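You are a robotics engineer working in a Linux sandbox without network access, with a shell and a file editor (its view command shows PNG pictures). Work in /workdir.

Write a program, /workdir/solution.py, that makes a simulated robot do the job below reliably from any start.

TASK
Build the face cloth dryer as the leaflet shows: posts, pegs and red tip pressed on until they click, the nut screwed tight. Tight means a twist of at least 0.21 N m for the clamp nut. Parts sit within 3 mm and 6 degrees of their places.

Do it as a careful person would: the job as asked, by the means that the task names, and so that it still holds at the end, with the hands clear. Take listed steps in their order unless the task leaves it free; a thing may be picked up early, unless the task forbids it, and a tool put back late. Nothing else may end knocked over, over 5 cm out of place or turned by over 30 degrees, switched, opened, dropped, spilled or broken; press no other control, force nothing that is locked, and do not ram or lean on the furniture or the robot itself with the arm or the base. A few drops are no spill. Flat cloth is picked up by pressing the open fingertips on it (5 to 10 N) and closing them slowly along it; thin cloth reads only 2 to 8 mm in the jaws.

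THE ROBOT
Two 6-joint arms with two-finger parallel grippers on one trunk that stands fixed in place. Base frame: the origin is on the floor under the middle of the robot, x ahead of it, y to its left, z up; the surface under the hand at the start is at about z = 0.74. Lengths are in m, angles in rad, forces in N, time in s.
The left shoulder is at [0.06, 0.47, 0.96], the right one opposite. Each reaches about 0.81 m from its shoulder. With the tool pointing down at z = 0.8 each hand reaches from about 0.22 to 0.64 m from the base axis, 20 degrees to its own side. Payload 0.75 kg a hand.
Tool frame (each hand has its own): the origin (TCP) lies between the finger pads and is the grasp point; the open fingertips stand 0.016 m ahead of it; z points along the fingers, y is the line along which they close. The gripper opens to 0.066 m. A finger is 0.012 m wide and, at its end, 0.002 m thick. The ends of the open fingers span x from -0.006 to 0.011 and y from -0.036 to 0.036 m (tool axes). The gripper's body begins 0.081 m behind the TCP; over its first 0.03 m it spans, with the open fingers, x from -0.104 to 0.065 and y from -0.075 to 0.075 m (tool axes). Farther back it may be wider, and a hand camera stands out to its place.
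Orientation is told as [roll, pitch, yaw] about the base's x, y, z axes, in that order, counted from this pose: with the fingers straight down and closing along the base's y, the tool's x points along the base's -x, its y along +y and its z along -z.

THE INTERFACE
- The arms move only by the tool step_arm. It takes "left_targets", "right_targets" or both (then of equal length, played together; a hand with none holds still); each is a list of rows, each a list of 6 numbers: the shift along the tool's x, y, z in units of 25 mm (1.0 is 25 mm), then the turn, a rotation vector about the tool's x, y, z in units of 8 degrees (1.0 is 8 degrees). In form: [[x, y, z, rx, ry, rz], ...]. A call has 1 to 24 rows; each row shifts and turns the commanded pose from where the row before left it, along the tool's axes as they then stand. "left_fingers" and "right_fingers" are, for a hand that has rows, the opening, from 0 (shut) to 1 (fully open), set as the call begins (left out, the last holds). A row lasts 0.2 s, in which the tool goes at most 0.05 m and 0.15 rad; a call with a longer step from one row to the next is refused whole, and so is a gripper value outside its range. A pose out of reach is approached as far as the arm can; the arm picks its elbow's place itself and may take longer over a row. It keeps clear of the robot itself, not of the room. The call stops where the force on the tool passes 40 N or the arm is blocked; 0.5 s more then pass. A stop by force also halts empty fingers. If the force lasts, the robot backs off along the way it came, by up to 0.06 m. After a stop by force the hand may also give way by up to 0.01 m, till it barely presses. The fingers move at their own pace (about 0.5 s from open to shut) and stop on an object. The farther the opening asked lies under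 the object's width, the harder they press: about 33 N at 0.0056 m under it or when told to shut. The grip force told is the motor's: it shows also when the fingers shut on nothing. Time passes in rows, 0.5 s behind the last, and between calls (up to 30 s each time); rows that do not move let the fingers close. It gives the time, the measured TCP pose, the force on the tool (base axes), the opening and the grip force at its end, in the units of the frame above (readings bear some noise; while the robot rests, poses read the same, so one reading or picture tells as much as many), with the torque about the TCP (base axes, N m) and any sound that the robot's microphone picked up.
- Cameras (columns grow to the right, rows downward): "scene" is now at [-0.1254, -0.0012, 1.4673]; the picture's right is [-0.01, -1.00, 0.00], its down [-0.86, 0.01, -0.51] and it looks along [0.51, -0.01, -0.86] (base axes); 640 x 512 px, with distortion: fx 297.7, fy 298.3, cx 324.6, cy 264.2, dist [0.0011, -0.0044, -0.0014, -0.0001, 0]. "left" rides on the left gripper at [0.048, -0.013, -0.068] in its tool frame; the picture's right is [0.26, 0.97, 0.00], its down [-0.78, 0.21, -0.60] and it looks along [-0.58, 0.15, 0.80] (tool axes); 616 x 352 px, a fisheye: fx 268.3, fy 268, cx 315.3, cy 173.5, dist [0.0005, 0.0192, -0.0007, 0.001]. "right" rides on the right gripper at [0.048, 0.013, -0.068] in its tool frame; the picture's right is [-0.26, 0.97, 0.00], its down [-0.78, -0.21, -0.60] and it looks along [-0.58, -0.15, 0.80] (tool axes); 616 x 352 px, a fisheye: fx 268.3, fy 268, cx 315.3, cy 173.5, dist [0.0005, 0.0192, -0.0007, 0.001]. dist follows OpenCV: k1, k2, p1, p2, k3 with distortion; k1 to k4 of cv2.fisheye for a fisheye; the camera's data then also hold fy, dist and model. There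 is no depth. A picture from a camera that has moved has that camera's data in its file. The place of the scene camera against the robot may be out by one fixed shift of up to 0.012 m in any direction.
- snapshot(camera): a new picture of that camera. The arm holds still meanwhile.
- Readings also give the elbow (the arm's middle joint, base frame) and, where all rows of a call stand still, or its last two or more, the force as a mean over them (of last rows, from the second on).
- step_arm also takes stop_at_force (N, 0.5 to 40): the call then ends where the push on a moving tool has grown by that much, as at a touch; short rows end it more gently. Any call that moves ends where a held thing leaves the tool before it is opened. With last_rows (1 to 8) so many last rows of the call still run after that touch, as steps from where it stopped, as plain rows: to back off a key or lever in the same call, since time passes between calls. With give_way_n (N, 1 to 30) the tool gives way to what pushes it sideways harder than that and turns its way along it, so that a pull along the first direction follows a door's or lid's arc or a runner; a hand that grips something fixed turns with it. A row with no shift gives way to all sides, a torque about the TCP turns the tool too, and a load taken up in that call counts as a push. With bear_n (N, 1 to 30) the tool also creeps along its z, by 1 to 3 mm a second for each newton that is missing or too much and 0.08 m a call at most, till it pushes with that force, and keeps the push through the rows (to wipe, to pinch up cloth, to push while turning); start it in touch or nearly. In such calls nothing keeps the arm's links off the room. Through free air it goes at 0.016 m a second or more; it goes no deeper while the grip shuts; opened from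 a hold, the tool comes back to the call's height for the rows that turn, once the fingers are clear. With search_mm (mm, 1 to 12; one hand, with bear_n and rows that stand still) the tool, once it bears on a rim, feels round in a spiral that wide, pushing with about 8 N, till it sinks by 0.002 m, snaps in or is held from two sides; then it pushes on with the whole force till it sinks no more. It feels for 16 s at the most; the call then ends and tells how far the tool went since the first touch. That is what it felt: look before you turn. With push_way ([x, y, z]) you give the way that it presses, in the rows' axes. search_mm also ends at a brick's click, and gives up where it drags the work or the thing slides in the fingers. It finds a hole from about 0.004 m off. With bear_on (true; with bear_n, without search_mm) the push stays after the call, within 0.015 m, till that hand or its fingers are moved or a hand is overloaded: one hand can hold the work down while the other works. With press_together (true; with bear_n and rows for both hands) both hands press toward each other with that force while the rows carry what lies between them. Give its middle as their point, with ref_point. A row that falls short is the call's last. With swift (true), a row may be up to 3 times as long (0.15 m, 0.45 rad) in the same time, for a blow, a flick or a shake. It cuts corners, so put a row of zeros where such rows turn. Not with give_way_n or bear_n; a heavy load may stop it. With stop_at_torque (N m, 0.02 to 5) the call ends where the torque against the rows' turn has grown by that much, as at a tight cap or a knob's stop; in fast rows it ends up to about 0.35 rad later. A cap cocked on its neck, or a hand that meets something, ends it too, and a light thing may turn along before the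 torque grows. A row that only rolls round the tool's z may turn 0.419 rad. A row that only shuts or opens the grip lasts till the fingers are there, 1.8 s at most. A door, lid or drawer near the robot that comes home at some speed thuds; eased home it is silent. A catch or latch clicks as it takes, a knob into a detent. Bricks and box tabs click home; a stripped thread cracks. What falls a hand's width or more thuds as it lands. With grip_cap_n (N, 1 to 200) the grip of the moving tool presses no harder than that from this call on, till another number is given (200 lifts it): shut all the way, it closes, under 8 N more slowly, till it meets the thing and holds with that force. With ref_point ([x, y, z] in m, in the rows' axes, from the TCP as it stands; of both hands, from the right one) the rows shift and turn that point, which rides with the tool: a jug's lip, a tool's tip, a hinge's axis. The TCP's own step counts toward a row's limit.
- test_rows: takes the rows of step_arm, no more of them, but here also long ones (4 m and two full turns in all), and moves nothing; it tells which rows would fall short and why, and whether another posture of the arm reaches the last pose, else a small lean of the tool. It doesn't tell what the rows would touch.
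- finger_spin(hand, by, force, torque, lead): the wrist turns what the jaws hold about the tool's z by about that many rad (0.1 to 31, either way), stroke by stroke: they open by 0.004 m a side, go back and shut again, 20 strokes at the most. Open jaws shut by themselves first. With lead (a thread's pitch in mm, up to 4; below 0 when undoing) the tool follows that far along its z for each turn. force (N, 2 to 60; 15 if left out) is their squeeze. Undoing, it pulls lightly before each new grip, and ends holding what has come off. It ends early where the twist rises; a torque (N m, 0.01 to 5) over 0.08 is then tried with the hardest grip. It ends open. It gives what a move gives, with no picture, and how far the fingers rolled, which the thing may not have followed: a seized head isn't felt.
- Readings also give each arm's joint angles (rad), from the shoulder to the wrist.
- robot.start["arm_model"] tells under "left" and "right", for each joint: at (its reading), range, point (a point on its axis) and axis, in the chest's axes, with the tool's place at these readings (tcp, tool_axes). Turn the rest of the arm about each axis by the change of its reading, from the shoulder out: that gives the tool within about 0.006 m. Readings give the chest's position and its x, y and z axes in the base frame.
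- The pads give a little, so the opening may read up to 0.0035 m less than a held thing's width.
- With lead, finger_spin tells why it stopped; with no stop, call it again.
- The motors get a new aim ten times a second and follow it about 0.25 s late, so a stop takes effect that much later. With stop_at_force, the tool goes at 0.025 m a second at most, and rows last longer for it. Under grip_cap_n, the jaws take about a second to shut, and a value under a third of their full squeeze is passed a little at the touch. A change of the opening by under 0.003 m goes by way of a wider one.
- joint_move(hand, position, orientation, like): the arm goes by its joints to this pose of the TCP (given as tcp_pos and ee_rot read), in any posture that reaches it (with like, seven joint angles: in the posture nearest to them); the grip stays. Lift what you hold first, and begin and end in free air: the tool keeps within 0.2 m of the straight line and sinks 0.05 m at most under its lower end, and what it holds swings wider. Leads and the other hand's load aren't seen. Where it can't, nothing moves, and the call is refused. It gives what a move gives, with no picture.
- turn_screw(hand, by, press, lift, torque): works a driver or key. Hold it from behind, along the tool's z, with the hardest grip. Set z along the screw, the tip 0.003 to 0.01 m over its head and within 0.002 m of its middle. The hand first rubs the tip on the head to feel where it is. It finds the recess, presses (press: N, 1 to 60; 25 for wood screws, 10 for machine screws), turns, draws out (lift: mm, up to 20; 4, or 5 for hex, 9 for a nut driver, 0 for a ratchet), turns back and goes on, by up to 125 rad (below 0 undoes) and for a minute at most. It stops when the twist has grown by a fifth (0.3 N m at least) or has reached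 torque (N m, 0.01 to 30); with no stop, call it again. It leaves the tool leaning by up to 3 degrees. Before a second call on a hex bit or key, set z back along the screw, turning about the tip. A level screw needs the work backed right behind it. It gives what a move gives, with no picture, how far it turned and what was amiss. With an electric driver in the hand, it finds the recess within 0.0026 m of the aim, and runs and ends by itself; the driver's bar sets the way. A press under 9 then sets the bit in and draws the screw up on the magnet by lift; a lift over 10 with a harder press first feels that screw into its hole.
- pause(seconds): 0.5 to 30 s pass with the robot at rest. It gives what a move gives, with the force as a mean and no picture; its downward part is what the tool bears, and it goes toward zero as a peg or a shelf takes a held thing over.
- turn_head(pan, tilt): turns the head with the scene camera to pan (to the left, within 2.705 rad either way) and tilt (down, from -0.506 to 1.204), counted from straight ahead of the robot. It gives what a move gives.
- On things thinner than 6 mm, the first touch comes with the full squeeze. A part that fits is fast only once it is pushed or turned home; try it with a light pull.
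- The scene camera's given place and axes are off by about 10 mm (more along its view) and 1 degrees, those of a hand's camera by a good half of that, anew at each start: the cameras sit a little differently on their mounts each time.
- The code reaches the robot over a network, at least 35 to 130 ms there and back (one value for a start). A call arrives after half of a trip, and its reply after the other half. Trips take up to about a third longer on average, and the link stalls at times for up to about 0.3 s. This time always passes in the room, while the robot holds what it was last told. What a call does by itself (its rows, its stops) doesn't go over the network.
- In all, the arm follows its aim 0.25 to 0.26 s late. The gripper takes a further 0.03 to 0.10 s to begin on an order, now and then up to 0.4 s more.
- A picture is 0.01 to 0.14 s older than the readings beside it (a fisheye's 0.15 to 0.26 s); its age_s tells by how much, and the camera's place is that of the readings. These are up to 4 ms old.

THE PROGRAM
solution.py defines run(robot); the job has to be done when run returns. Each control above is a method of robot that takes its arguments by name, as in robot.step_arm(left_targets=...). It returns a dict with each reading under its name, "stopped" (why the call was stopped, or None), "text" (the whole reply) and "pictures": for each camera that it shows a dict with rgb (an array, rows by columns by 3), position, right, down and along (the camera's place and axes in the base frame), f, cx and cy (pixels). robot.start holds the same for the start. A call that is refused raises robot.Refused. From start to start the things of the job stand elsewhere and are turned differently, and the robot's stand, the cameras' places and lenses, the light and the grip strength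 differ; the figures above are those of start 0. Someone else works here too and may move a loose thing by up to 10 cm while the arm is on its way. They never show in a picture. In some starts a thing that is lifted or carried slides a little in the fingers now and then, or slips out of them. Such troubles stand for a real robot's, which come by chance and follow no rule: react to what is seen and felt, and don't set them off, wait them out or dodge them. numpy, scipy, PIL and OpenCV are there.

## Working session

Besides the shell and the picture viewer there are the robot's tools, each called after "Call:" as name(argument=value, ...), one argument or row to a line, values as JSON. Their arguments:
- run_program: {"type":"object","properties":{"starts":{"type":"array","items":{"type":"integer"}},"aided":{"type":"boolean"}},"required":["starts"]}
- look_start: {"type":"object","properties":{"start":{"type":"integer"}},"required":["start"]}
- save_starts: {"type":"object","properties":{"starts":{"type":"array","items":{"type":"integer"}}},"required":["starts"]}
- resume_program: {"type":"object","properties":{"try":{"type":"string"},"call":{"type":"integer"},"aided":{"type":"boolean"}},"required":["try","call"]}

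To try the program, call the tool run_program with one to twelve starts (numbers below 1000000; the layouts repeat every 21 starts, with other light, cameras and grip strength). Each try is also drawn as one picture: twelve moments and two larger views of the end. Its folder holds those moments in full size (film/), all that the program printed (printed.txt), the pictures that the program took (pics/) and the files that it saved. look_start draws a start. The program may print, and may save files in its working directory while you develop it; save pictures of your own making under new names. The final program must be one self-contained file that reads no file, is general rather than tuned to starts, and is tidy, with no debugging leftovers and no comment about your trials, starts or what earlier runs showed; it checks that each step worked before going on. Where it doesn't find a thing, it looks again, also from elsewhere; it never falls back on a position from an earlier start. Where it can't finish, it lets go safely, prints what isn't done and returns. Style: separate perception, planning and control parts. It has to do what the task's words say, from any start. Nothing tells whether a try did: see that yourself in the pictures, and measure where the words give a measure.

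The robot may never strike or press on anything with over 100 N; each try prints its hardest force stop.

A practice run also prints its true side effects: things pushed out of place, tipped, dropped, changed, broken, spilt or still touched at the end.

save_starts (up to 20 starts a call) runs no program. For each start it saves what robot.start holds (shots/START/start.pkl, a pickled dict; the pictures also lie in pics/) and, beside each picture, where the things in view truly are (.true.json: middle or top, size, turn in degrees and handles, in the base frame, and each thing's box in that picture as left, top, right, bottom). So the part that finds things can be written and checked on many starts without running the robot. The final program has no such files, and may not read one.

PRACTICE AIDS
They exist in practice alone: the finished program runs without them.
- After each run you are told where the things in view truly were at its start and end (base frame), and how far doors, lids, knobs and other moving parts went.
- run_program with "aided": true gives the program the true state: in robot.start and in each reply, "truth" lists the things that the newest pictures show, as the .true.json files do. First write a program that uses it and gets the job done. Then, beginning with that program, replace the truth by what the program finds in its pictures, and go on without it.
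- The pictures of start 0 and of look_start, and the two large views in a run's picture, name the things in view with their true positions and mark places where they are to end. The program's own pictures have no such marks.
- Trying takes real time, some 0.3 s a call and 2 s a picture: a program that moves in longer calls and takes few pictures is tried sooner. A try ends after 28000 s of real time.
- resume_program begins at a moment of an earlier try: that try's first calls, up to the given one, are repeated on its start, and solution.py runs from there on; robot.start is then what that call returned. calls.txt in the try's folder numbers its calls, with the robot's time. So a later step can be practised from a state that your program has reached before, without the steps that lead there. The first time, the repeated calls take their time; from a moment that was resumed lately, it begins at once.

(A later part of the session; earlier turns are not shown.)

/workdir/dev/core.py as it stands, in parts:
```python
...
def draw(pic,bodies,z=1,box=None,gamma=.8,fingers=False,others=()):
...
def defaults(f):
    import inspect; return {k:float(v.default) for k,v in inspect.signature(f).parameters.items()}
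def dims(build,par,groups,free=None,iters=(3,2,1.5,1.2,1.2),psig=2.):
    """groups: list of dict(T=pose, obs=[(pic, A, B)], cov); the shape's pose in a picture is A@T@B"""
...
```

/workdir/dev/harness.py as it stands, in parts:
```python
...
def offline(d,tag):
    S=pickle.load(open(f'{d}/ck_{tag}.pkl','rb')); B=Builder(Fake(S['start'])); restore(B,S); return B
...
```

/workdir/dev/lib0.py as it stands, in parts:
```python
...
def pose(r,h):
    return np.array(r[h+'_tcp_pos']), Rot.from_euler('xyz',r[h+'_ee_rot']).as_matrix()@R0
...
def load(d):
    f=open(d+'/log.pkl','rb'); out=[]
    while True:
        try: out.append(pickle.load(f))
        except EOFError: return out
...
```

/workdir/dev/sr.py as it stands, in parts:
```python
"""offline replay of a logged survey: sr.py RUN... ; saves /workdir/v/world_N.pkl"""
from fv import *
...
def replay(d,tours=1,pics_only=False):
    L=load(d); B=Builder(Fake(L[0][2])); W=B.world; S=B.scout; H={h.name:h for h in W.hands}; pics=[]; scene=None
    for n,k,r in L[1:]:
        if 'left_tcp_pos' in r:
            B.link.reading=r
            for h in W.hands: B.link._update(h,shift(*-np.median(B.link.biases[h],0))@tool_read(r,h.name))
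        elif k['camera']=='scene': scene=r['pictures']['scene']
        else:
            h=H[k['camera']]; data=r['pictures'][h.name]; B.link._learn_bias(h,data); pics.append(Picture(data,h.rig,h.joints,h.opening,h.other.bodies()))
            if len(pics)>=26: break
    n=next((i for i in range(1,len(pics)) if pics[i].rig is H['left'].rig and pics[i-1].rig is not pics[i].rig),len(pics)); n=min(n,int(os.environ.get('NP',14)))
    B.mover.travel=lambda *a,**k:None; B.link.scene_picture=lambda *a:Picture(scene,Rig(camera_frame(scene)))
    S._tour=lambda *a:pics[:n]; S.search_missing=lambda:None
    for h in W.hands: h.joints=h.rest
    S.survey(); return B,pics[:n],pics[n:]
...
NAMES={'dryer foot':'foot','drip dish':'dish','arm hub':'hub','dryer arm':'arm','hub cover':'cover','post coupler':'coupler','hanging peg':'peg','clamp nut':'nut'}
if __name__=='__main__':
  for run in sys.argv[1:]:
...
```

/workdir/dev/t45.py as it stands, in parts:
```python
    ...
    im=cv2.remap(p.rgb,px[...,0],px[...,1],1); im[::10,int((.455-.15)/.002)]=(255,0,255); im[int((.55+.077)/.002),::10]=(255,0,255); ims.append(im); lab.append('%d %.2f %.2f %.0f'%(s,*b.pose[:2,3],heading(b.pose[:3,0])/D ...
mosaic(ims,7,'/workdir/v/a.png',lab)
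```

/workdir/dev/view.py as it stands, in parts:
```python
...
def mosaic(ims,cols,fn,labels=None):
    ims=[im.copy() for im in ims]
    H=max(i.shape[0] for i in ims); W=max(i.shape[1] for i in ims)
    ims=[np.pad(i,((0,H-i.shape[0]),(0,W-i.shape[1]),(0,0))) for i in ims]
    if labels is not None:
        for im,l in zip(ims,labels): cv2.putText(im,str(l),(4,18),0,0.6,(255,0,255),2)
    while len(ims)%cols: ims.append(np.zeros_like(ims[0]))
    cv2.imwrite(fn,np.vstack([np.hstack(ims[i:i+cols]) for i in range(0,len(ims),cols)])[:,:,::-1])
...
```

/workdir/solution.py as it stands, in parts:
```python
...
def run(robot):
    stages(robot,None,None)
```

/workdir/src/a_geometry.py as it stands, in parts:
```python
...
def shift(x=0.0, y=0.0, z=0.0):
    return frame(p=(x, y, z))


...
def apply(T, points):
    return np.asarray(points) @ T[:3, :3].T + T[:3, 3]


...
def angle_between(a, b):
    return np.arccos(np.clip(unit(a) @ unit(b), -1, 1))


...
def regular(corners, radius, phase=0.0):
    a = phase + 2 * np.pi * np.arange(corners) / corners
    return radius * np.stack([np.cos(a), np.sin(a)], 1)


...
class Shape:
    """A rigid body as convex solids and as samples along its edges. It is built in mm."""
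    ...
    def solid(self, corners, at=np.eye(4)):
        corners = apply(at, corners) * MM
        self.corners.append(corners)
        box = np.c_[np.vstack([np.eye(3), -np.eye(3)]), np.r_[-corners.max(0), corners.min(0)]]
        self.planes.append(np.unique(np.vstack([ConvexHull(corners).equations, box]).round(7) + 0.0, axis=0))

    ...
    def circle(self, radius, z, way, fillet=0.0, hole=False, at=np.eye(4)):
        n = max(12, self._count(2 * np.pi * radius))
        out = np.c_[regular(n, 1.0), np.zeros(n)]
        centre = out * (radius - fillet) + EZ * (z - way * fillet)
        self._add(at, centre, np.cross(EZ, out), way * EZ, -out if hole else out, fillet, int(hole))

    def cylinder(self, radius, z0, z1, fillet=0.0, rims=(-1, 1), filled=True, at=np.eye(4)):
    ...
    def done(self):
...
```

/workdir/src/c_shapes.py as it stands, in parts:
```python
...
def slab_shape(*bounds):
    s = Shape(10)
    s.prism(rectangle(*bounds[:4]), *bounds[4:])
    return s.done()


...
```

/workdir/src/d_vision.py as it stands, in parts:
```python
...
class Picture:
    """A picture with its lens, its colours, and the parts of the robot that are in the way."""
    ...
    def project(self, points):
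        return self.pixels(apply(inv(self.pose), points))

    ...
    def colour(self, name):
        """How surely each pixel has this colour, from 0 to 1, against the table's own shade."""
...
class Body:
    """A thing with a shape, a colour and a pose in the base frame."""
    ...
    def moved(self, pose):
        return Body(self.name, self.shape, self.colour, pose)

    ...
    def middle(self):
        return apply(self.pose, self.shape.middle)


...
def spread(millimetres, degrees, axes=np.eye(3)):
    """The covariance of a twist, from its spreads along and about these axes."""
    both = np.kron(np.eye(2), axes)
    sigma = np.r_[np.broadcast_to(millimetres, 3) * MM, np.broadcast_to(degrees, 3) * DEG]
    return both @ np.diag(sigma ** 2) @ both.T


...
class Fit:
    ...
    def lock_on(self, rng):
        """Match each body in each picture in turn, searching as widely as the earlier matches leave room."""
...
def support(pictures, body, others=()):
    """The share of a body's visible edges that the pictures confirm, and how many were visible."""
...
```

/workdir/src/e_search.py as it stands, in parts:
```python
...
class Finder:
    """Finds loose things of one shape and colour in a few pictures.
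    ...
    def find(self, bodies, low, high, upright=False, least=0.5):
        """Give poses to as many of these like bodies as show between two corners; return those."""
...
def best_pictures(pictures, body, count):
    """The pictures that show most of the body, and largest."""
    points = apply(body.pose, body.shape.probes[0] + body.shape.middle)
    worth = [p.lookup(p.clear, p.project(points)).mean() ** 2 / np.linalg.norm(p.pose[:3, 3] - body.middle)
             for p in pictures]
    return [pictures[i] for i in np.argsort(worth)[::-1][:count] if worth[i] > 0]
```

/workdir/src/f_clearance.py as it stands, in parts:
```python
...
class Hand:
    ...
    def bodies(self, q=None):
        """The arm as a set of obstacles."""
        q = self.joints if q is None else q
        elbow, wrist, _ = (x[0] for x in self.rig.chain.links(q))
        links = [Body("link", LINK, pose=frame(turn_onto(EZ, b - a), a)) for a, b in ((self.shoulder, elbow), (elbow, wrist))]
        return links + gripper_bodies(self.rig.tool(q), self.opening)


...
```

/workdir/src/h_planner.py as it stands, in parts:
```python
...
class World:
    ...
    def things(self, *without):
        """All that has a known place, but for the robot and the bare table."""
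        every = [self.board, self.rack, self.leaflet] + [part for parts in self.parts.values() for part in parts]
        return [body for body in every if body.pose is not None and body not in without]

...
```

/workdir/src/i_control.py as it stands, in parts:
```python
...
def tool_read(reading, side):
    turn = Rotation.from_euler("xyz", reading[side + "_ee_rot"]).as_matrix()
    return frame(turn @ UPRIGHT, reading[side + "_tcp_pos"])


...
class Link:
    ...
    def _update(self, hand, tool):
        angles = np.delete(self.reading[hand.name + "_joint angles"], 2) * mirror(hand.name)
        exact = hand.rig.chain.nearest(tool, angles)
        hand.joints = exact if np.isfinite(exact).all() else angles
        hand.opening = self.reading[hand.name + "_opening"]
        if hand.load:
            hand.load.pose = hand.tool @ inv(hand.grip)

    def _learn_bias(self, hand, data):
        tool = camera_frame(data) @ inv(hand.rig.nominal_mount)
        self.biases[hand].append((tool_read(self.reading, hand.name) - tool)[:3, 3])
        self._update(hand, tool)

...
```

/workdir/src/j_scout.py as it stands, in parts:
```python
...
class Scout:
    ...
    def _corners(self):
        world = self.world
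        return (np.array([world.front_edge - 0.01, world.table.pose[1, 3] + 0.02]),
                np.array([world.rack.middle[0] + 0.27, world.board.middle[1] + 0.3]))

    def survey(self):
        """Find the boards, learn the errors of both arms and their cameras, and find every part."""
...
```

```bash
cd /workdir/dev; cat > sw.py <<'E'
"""world + survey pictures of an offline-replayed survey. sw.py START x,y,z [w] : crops round a point"""
from sr import *
def world(s,run='020',all=False):
    B=offline('/workdir/v','w%d'%s); L=load('/workdir/runs/%s_start%d'%(run,s)); W=B.world; H={h.name:h for h in W.hands}; pics=[]; bias={h:list(B.link.biases[h]) for h in W.hands}
    for n,k,r in L[1:]:
        if 'left_tcp_pos' in r:
            B.link.reading=r
            for h in W.hands: B.link._update(h,shift(*-np.median(B.link.biases[h],0))@tool_read(r,h.name))
        elif k['camera']!='scene':
            h=H[k['camera']]; data=r['pictures'][h.name]; B.link._learn_bias(h,data); pics.append(Picture(data,h.rig,h.joints,h.opening,h.other.bodies()))
            if len(pics)>=(26 if all else 14): break
    for h in W.hands: h.joints=h.rest
    return B,pics
def crops(B,pics,p,w=90,n=6,z=250,colour=None,bodies=None):
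    b=Body('',slab_shape(-20,20,-20,20,-10,10),pose=shift(*p)); ims=[]
    for pic in best_pictures(pics,b,n):
        ww=int(w*MM*pic.focal[0]/np.linalg.norm(pic.pose[:3,3]-p))+6; c=np.clip(pic.project(np.array([p]))[0].astype(int),ww,pic.size-ww); box=(c[0]-ww,c[1]-ww,c[0]+ww,c[1]+ww)
        near=[x for x in B.world.things() if np.linalg.norm(x.middle-p)<.15 and x.colour!='wood'] if bodies is None else bodies
        ims.append(draw(pic,near,z,box,others=B.world.things()))
        if colour:
            m=pic.colour(colour)[box[1]:box[3],box[0]:box[2]]; ims.append(cv2.resize(np.repeat((m*255).astype(np.uint8)[...,None],3,2),ims[-1].shape[1::-1]))
    return ims
if __name__=='__main__':
    ims=[];lab=[]
    for a in sys.argv[1:]:
        s,p,w,*c=a.split(':'); B,pics=world(int(s)); i=crops(B,pics,np.array(eval(p)),float(w),3 if c else 6,colour=c[0] if c else None); ims+=i+[np.zeros_like(i[0])]*(6-len(i)); lab+=[s]*6
    mosaic(ims,6,'/workdir/v/a.png',lab)
E
python sw.py 9:.583,.141,.757:100:teal 11:.624,.312,.757:100:teal 12:.69,.293,.757:100:teal 3:.355,-.474,.755:60 12:.756,-.537,.747:60 8:.477,-.484,.755:60
```

```text
(no output)
```

View /workdir/v/a.png

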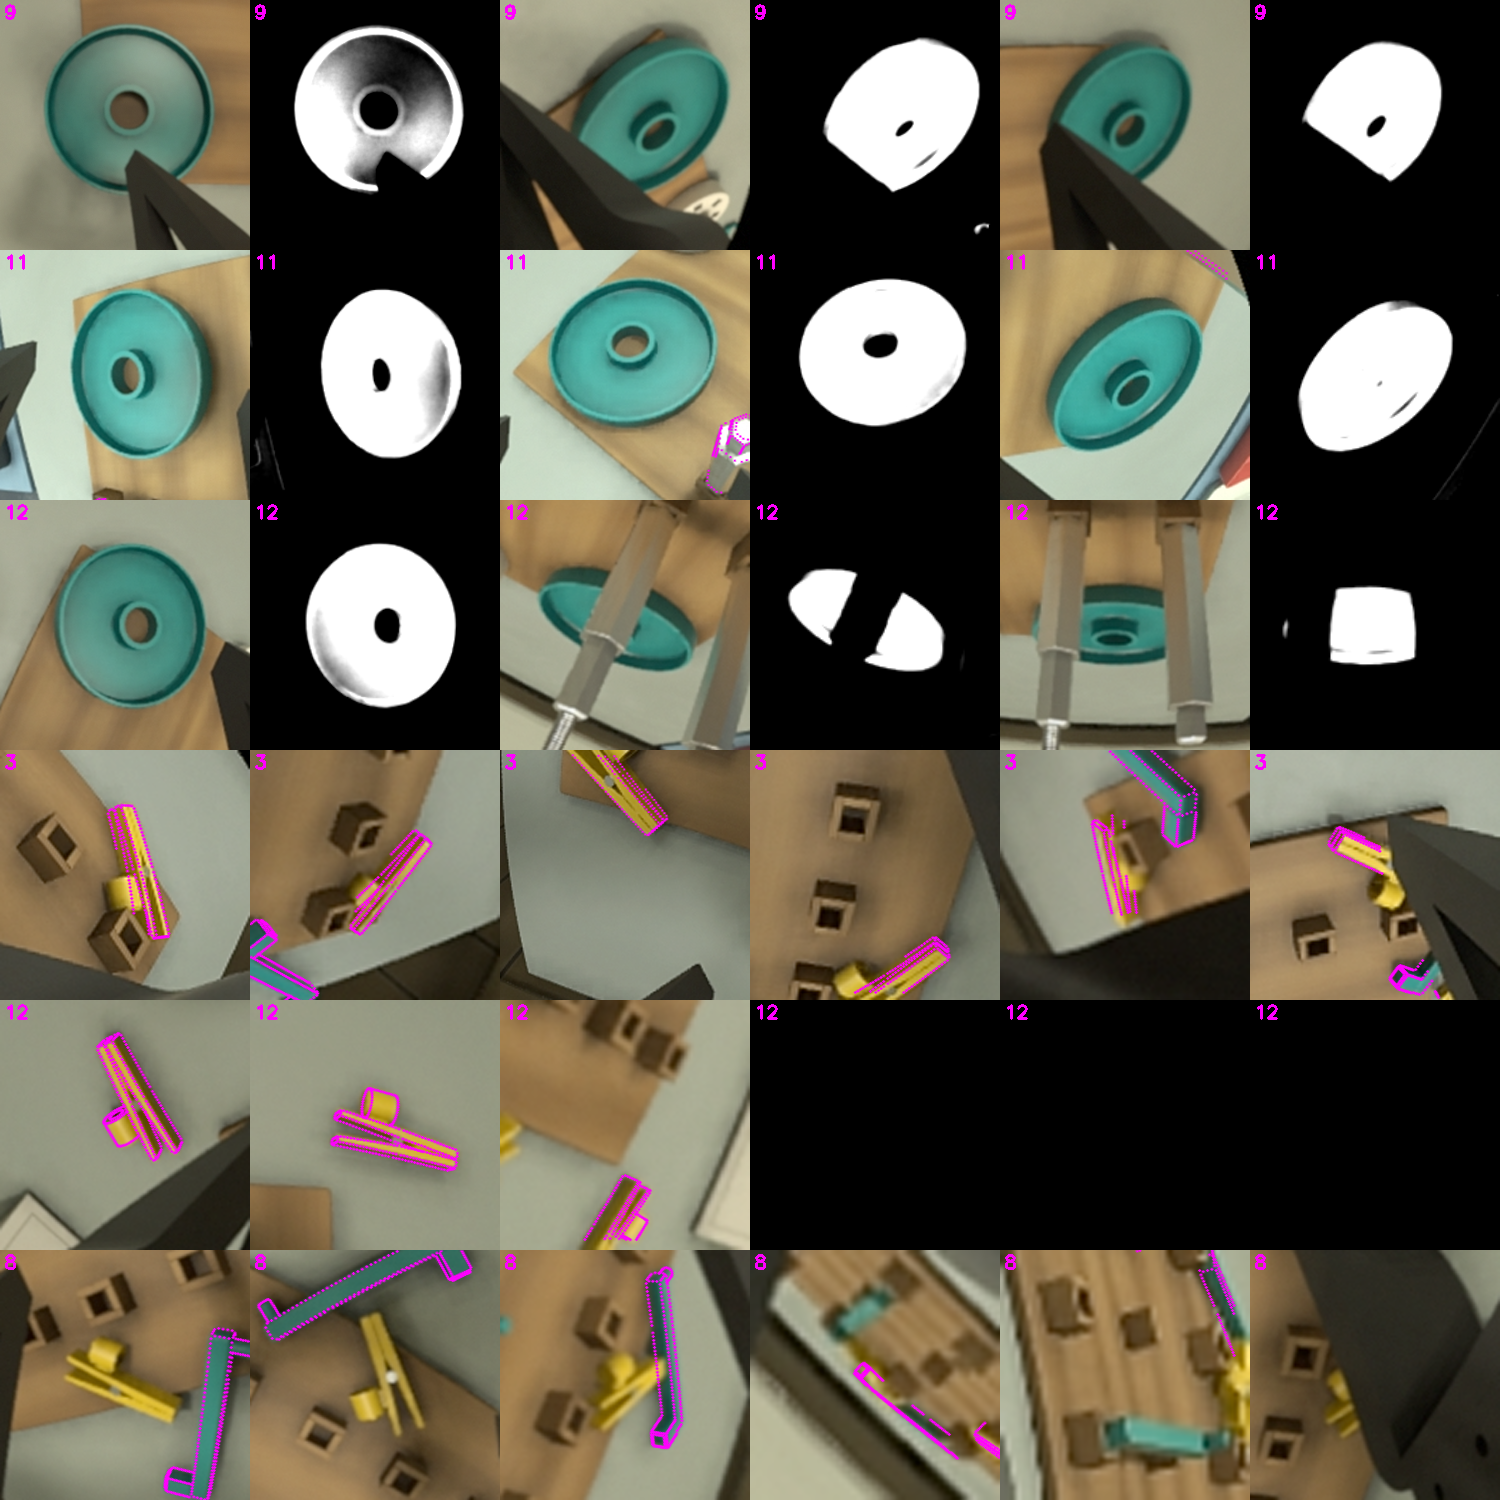

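```bash
cd /workdir/dev; cat > sf.py <<'E'
"""debug the finder: sf.py START:name ... (missing parts of that name are searched again)"""
from sw import *
ims=[];lab=[]
for a in sys.argv[1:]:
    s,name,*at=a.split(':'); B,pics=world(int(s)); W=B.world; name=name.replace('_',' ')
    if at:
        p=np.array(eval(at[0]))
        for b in W.parts[name]:
            if b.pose is not None and np.linalg.norm(b.middle[:2]-p[:2])<.04: b.pose=None
    F=Finder(pics,W.things(),W.height,B.rng); g=F._guesses; c=F._confirmed
    def G(body,patch,up):
        r=g(body,patch,up); print(s,'patch',patch.mean(0),len(patch),'guesses',[round(float(x),2) for x,_ in r]); return r
    def C(body,pose):
        r=c(body,pose); t=body.moved(r[1]); print('   ',apply(pose,body.shape.middle),'->',t.middle,'tilt %.0f share %.2f'%(angle_between(r[1][:3,2],EZ)/DEG,r[0]))
        i=crops(B,pics,t.middle,body.shape.radius/MM*1.1,3,bodies=[t]); ims.extend(i+[i[0]*0]*(3-len(i))); lab.extend(['%s %.2f'%(s,r[0])]*3); return r
    F._guesses=G; F._confirmed=C
    m=[p for p in W.parts[name] if p.pose is None]; lo,hi=B.scout._corners()
    print(s,name,len(F.find(m,lo,hi,m[0].kind.stands)),'of',len(m))
if ims: mosaic(ims[:36],6,'/workdir/v/a.png',lab[:36])
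E
python sf.py 9:dish 11:dish 12:dish 3:peg:.355,-.474 8:peg 5:nut 10:nut
```

```text
9 patch [0.583 0.141 0.   ] 1061 guesses [0.52]
    [0.583 0.141 0.756] -> [0.581 0.141 0.756] tilt 2 share 0.54
9 dish 1 of 1
11 patch [0.629 0.303 0.   ] 1051 guesses [0.51]
    [0.625 0.303 0.76 ] -> [0.625 0.304 0.758] tilt 3 share 0.43
11 dish 0 of 1
12 patch [0.7   0.282 0.   ] 1060 guesses [0.52]
    [0.699 0.284 0.756] -> [0.696 0.285 0.756] tilt 1 share 0.65
12 dish 1 of 1
3 patch [ 0.349 -0.481  0.   ] 126 guesses [0.75, 0.73, 0.72]
    [ 0.354 -0.48   0.757] -> [ 0.35  -0.485  0.745] tilt 91 share 0.66
    [ 0.349 -0.483  0.754] -> [ 0.359 -0.476  0.756] tilt 80 share 0.48
    [ 0.357 -0.478  0.757] -> [ 0.355 -0.476  0.758] tilt 89 share 0.64
3 peg 1 of 1
8 patch [ 0.472 -0.484  0.   ] 81 guesses [0.71, 0.67, 0.67]
    [ 0.48  -0.484  0.757] -> [ 0.479 -0.484  0.757] tilt 56 share 0.35
    [ 0.475 -0.481  0.758] -> [ 0.477 -0.482  0.757] tilt 49 share 0.35
    [ 0.476 -0.486  0.753] -> [ 0.475 -0.484  0.755] tilt 58 share 0.34
8 peg 0 of 1
5 patch [0.286 0.544 0.   ] 398 guesses [0.7]
    [0.24  0.49  0.747] -> [0.239 0.487 0.743] tilt 5 share 0.20
5 patch [0.253 0.209 0.   ] 391 guesses [0.7, 0.7, 0.69]
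    [0.24  0.321 0.748] -> [0.241 0.32  0.746] tilt 22 share 0.19
    [0.24  0.408 0.748] -> [0.238 0.408 0.743] tilt 16 share 0.08
    [0.237 0.399 0.746] -> [0.238 0.401 0.743] tilt 8 share 0.08
5 patch [ 0.251 -0.252  0.   ] 369 guesses [0.7, 0.7, 0.69]
    [ 0.238 -0.139  0.755] -> [ 0.241 -0.138  0.753] tilt 15 share 0.19
    [ 0.238 -0.258  0.75 ] -> [ 0.239 -0.256  0.744] tilt 3 share 0.17
    [ 0.238 -0.246  0.761] -> [ 0.236 -0.246  0.758] tilt 14 share 0.09
5 patch [ 0.64  -0.593  0.   ] 101 guesses [0.33, 0.31]
    [ 0.737 -0.606  0.762] -> [ 0.737 -0.606  0.761] tilt 19 share 0.23
    [ 0.583 -0.608  0.761] -> [ 0.584 -0.608  0.76 ] tilt 18 share 0.29
5 patch [ 0.503 -0.457  0.   ] 84 guesses [0.31]
    [ 0.532 -0.457  0.749] -> [ 0.532 -0.458  0.75 ] tilt 16 share 0.12
5 patch [ 0.344 -0.591  0.   ] 66 guesses [0.36, 0.34, 0.33]
    [ 0.395 -0.616  0.757] -> [ 0.394 -0.612  0.756] tilt 23 share 0.25
    [ 0.401 -0.617  0.749] -> [ 0.403 -0.62   0.749] tilt 8 share 0.30
    [ 0.41  -0.615  0.757] -> [ 0.408 -0.619  0.751] tilt 7 share 0.24
5 patch [0.501 0.241 0.   ] 44 guesses [0.81, 0.79]
    [0.499 0.242 0.758] -> [0.5   0.241 0.758] tilt 21 share 0.37
    [0.499 0.24  0.759] -> [0.5   0.241 0.757] tilt 22 share 0.35
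5 patch [0.651 0.578 0.   ] 40 guesses []
5 patch [ 0.328 -0.452  0.   ] 9 guesses []
5 patch [ 0.286 -0.381  0.   ] 7 guesses [0.34, 0.33]
    [ 0.292 -0.387  0.763] -> [ 0.292 -0.388  0.765] tilt 21 share 0.21
    [ 0.285 -0.383  0.764] -> [ 0.285 -0.384  0.763] tilt 18 share 0.16
5 nut 0 of 1
10 patch [0.402 0.444 0.   ] 511 guesses [0.79, 0.75, 0.68]
    [0.458 0.164 0.757] -> [0.457 0.166 0.757] tilt 23 share 0.41
    [0.457 0.166 0.759] -> [0.457 0.166 0.757] tilt 25 share 0.34
    [0.371 0.554 0.747] -> [0.373 0.558 0.746] tilt 9 share 0.18
10 patch [ 0.356 -0.238  0.   ] 451 guesses [0.7, 0.7, 0.69]
    [0.342 0.021 0.759] -> [0.341 0.023 0.757] tilt 12 share 0.15
    [ 0.341 -0.282  0.753] -> [ 0.341 -0.283  0.753] tilt 8 share 0.18
    [0.342 0.022 0.751] -> [0.344 0.022 0.748] tilt 18 share 0.13
10 patch [ 0.584 -0.539  0.   ] 72 guesses [0.37, 0.36, 0.35]
    [ 0.586 -0.53   0.752] -> [ 0.586 -0.532  0.749] tilt 18 share 0.14
    [ 0.582 -0.532  0.758] -> [ 0.584 -0.531  0.758] tilt 14 share 0.11
    [ 0.604 -0.532  0.75 ] -> [ 0.604 -0.533  0.751] tilt 23 share 0.14
10 patch [ 0.481 -0.636  0.   ] 51 guesses []
10 patch [0.456 0.165 0.   ] 42 guesses [0.8, 0.79]
    [0.457 0.166 0.758] -> [0.457 0.166 0.757] tilt 24 share 0.39
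    [0.457 0.164 0.758] -> [0.457 0.166 0.754] tilt 4 share 0.62
10 patch [ 0.539 -0.098  0.   ] 27 guesses [0.32]
    [ 0.55  -0.116  0.759] -> [ 0.551 -0.116  0.758] tilt 19 share 0.12
10 patch [ 0.368 -0.633  0.   ] 25 guesses []
10 patch [ 0.754 -0.65   0.   ] 19 guesses [0.36, 0.35, 0.34]
    [ 0.773 -0.665  0.761] -> [ 0.777 -0.668  0.756] tilt 14 share 0.23
    [ 0.779 -0.666  0.761] -> [ 0.776 -0.664  0.763] tilt 10 share 0.27
    [ 0.776 -0.663  0.762] -> [ 0.774 -0.663  0.764] tilt 13 share 0.26
10 patch [0.617 0.407 0.   ] 14 guesses [0.31]
    [0.615 0.407 0.748] -> [0.622 0.401 0.747] tilt 13 share 0.30
10 patch [ 0.408 -0.222  0.   ] 9 guesses [0.31]
    [ 0.405 -0.226  0.747] -> [ 0.406 -0.226  0.745] tilt 8 share 0.15
10 patch [ 0.456 -0.116  0.   ] 9 guesses []
10 patch [0.537 0.103 0.   ] 7 guesses []
10 patch [ 0.626 -0.656  0.   ] 7 guesses []
10 nut 1 of 1
```

View /workdir/v/a.png

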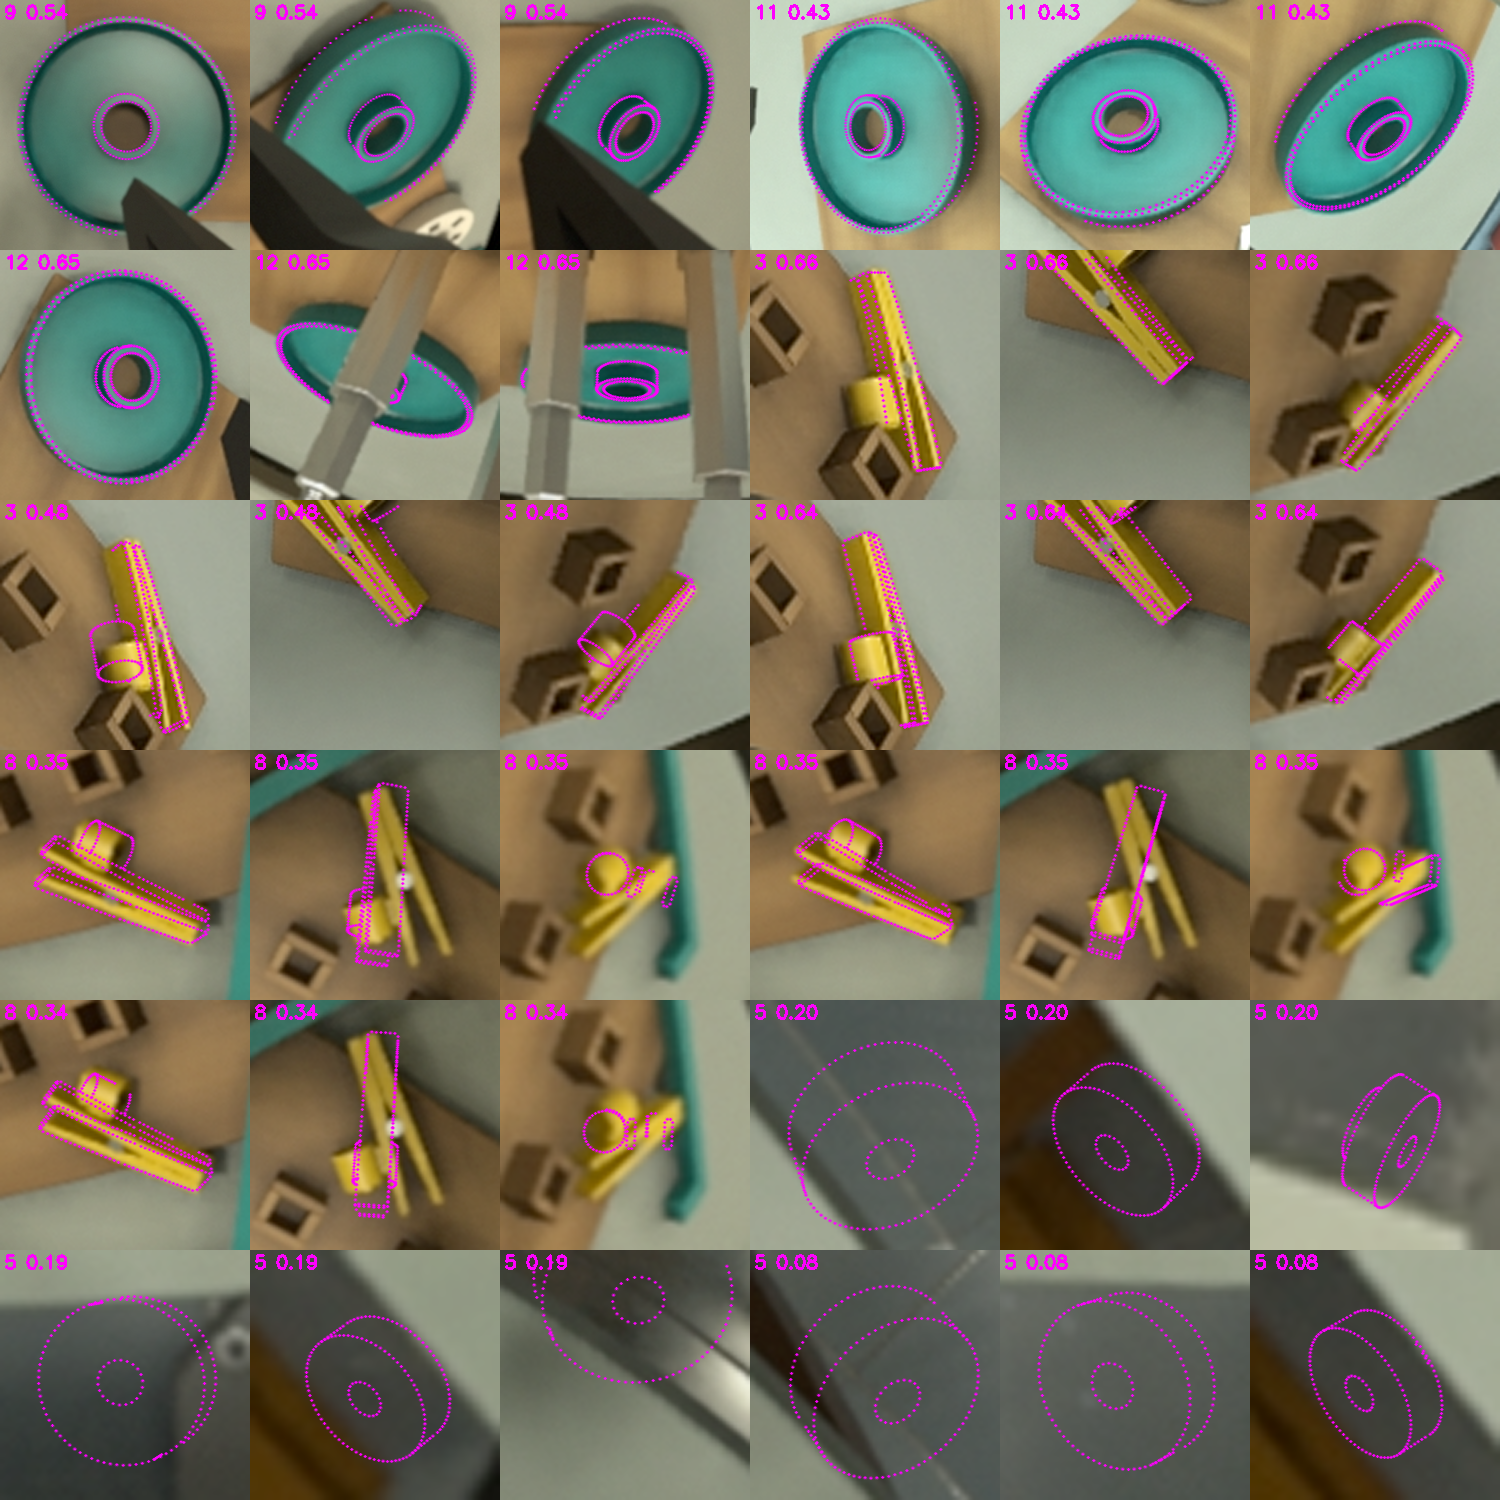

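```bash
cd /workdir/dev; python - <<'E'
import glob,json,collections
S=collections.defaultdict(lambda:collections.defaultdict(list))
for s in range(20):
    for f in glob.glob(f'/workdir/shots/{s}/pics/*.true.json'):
        j=json.load(open(f)); j=j if isinstance(j,list) else j.get('things',j)
        for t in j: S[t['name']][tuple(t['size'])].append(s)
for n,d in S.items():
    print(n,len(d),[(k,sorted(set(v))) for k,v in list(d.items())[:(12 if n not in('dryer arm','hanging peg') else 5)]])
print(j[0])
E
```

```text
dryer foot 1 [((0.17, 0.17, 0.036), [0, 1, 2, 3, 4, 5, 6, 7, 8, 9, 10, 11, 12, 13, 14, 15, 16, 17, 18, 19])]
drip dish 1 [((0.14, 0.14, 0.018), [0, 1, 2, 3, 4, 5, 6, 7, 8, 9, 10, 11, 12, 13, 14, 15, 16, 17, 18, 19])]
arm hub 1 [((0.084, 0.084, 0.036), [0, 1, 2, 3, 4, 5, 6, 7, 8, 9, 10, 11, 12, 13, 14, 15, 16, 17, 18, 19])]
dryer arm 1 [((0.106, 0.01, 0.037), [0, 1, 2, 3, 4, 5, 6, 7, 8, 9, 10, 11, 12, 13, 14, 15, 16, 17, 18, 19])]
hub cover 1 [((0.08, 0.08, 0.016), [0, 1, 2, 3, 4, 5, 6, 7, 8, 9, 10, 11, 12, 13, 14, 15, 16, 17, 18, 19])]
short post 1 [((0.019, 0.022, 0.133), [0, 1, 2, 3, 4, 5, 6, 7, 8, 9, 10, 11, 12, 13, 14, 15, 16, 17, 18, 19])]
post coupler 1 [((0.036, 0.036, 0.038), [0, 1, 2, 3, 4, 5, 6, 7, 8, 9, 10, 11, 12, 13, 14, 15, 16, 17, 18, 19])]
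threaded post 1 [((0.019, 0.022, 0.162), [0, 1, 2, 3, 4, 5, 6, 7, 8, 9, 10, 11, 12, 13, 14, 15, 16, 17, 18, 19])]
hanging peg 1 [((0.031, 0.015, 0.064), [0, 1, 2, 3, 4, 5, 6, 7, 8, 9, 10, 11, 12, 13, 14, 15, 16, 17, 18, 19])]
{'name': 'dryer foot', 'centre': [0.593, -0.015, 0.758], 'size': [0.17, 0.17, 0.036], 'yaw': -90.0, 'tilt': 0, 'foot_top_z': [0.74, 0.776], 'box': [127, 84, 222, 175]}
```

```bash
cd /workdir/dev; cat > t50.py <<'E'
from sw import *
ims=[]
for s,p in ((9,(.581,.141,.747)),(11,(.625,.304,.748))):
    B,pics=world(s); W=B.world; d=W.parts['dish'][0]; d.pose=shift(*p)
    for h in W.hands: print(h.name,(h.rig.errors/np.r_[[DEG]*6,[MM]*6,[DEG]*3]).round(1))
    P=best_pictures(pics,d,4)
    Fit(P,{d:spread([4,4,1],1)},W.things(d),jitter=7).lock_on(B.rng).run()
    print(d.middle,[(pics.index(q),fmt(q.jitter),round(float(support([q],d,W.things(d))[0]),2)) for q in P])
    ims+=crops(B,P,d.middle,80,3,z=500,bodies=[d])
    for q in pics: q.jitter*=0
    print([[round(float(support([q],b,W.things(b))[0]),2) for q in pics] for b in (W.board,W.rack)])
mosaic(ims,3,'/workdir/v/a.png')
E
python t50.py
```

```text
left [-1.   0.2 -0.3  2.7  0.4  2.9 -0.   0.1 -1.6  3.1  1.1  7.3 -0.3  0.1 -0.5]
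right [-0.5  0.2 -0.1  1.   2.2 -2.8  0.1 -0.6  1.4  6.  -5.  -3.1  0.2 -0.2  0.1]
[0.581 0.141 0.756] [(5, array([ 0.3, -0. ,  1.1, -0. ,  0.1,  0. ]), 0.72), (4, array([-0.2,  0. ,  0.2,  0. , -0.2,  0. ]), 0.61), (3, array([-0. ,  0.1,  0.3, -0.1,  0. ,  0. ]), 0.52), (8, array([ 0. , -0.1,  0.1, -0. , -0. , -0. ]), 0.65)]
[[0.79, 1.0, 0.67, 0.76, 0.65, 0.59, 0.51, 0.0, 0.82, 0.54, 0.64, 0.0, 0.0, 0.39], [0.89, 0.54, 0.0, 0.45, 0.61, 0.0, 0.6, 0.54, 0.0, 0.68, 0.67, 0.78, 0.64, 0.68]]
left [-0.5 -0.2 -0.1 -0.8 -0.1 -2.8 -0.7  0.9 -1.5  8.9  2.8 -1.1 -0.6 -0.1 -0.1]
right [-1.2 -0.1 -0.   0.9  2.8  0.6 -0.  -0.8 -0.3  4.2 -1.7  9.4  0.4  0.3 -0.1]
[0.625 0.304 0.757] [(6, array([ 1. , -0.8,  0.6, -0.1, -0.1, -0.3]), 0.7), (2, array([ 0.1,  0.8,  0.3,  0.1, -0.1,  0.2]), 0.79), (1, array([-1.4, -0.5,  0. ,  0. ,  0.3,  0.4]), 0.63), (0, array([ 0.2,  0.4,  0. ,  0.1, -0. ,  0.2]), 0.71)]
[[0.71, 0.47, 0.85, 0.53, 0.66, 0.71, 0.8, 0.0, 0.87, 0.0, 0.0, 0.94, 0.82, 0.0], [0.8, 0.2, 0.0, 0.0, 0.59, 0.52, 0.0, 0.84, 0.74, 0.78, 0.81, 0.83, 0.75, 0.89]]
```

View /workdir/v/a.png

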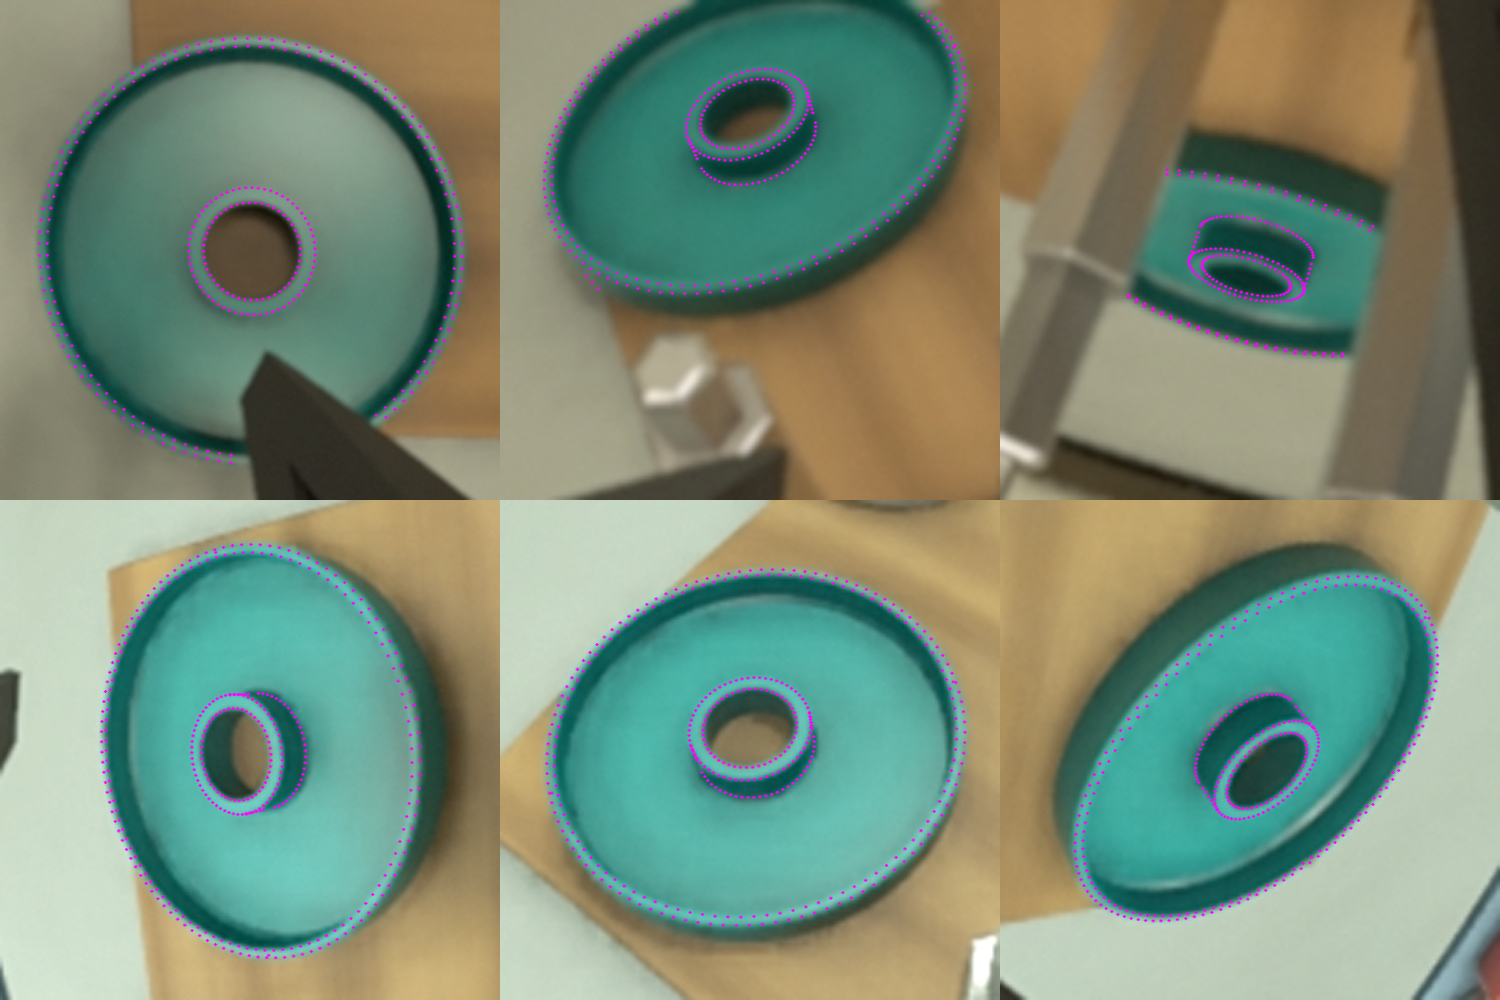

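```bash
cd /workdir/dev; cat ed.py; cat > t51.py <<'E'
from sw import *
G=[]
def build(rb=67.,wall=2.7,top=70.,zb=0.1):
    s=Shape(3,symmetry=0); s.circle(rb,zb,-1); s.circle(top,18,1); s.circle(top-wall,18,1,hole=True); s.cylinder(20.2,5.6,18); s.circle(15.5,18,1,hole=True)
    s.solid([[*p,z] for r,z in((rb-.5,0),(rb,5.6)) for p in regular(28,r)])
    return s.done()
for s,p in ((9,(.581,.141,.747)),(11,(.625,.304,.748)),(12,(.696,.285,.748))):
    B,pics=world(s); W=B.world; d=W.parts['dish'][0]; d.pose=shift(*p); P=best_pictures(pics,d,4)
    Fit(P,{d:spread([4,4,1],1)},W.things(d),jitter=7).lock_on(B.rng).run()
    G+=[dict(T=d.pose,obs=[(q,np.eye(4),np.eye(4),None,[b for b in W.things(d) if 'post' in b.name])],cov=spread(1,.5)) for q in P]
dims(build,defaults(build),G,['rb','wall'],iters=(4,3,2,1.5,1.2))
E
python t51.py
```

```text
def sub(p,*pairs):
    p='/workdir/src/'+p if '/' not in p else p
    s=open(p).read()
    for a,b in pairs:
        if isinstance(a,tuple): i=s.index(a[0]); a=s[i:s.index(a[1],i)] if a[1] else s[i:]
        assert s.count(a)==1,(p,a[:60],s.count(a)); s=s.replace(a,b)
    open(p,'w').write(s)
build rb=66.42, wall=3.28 | mad 0.31
```

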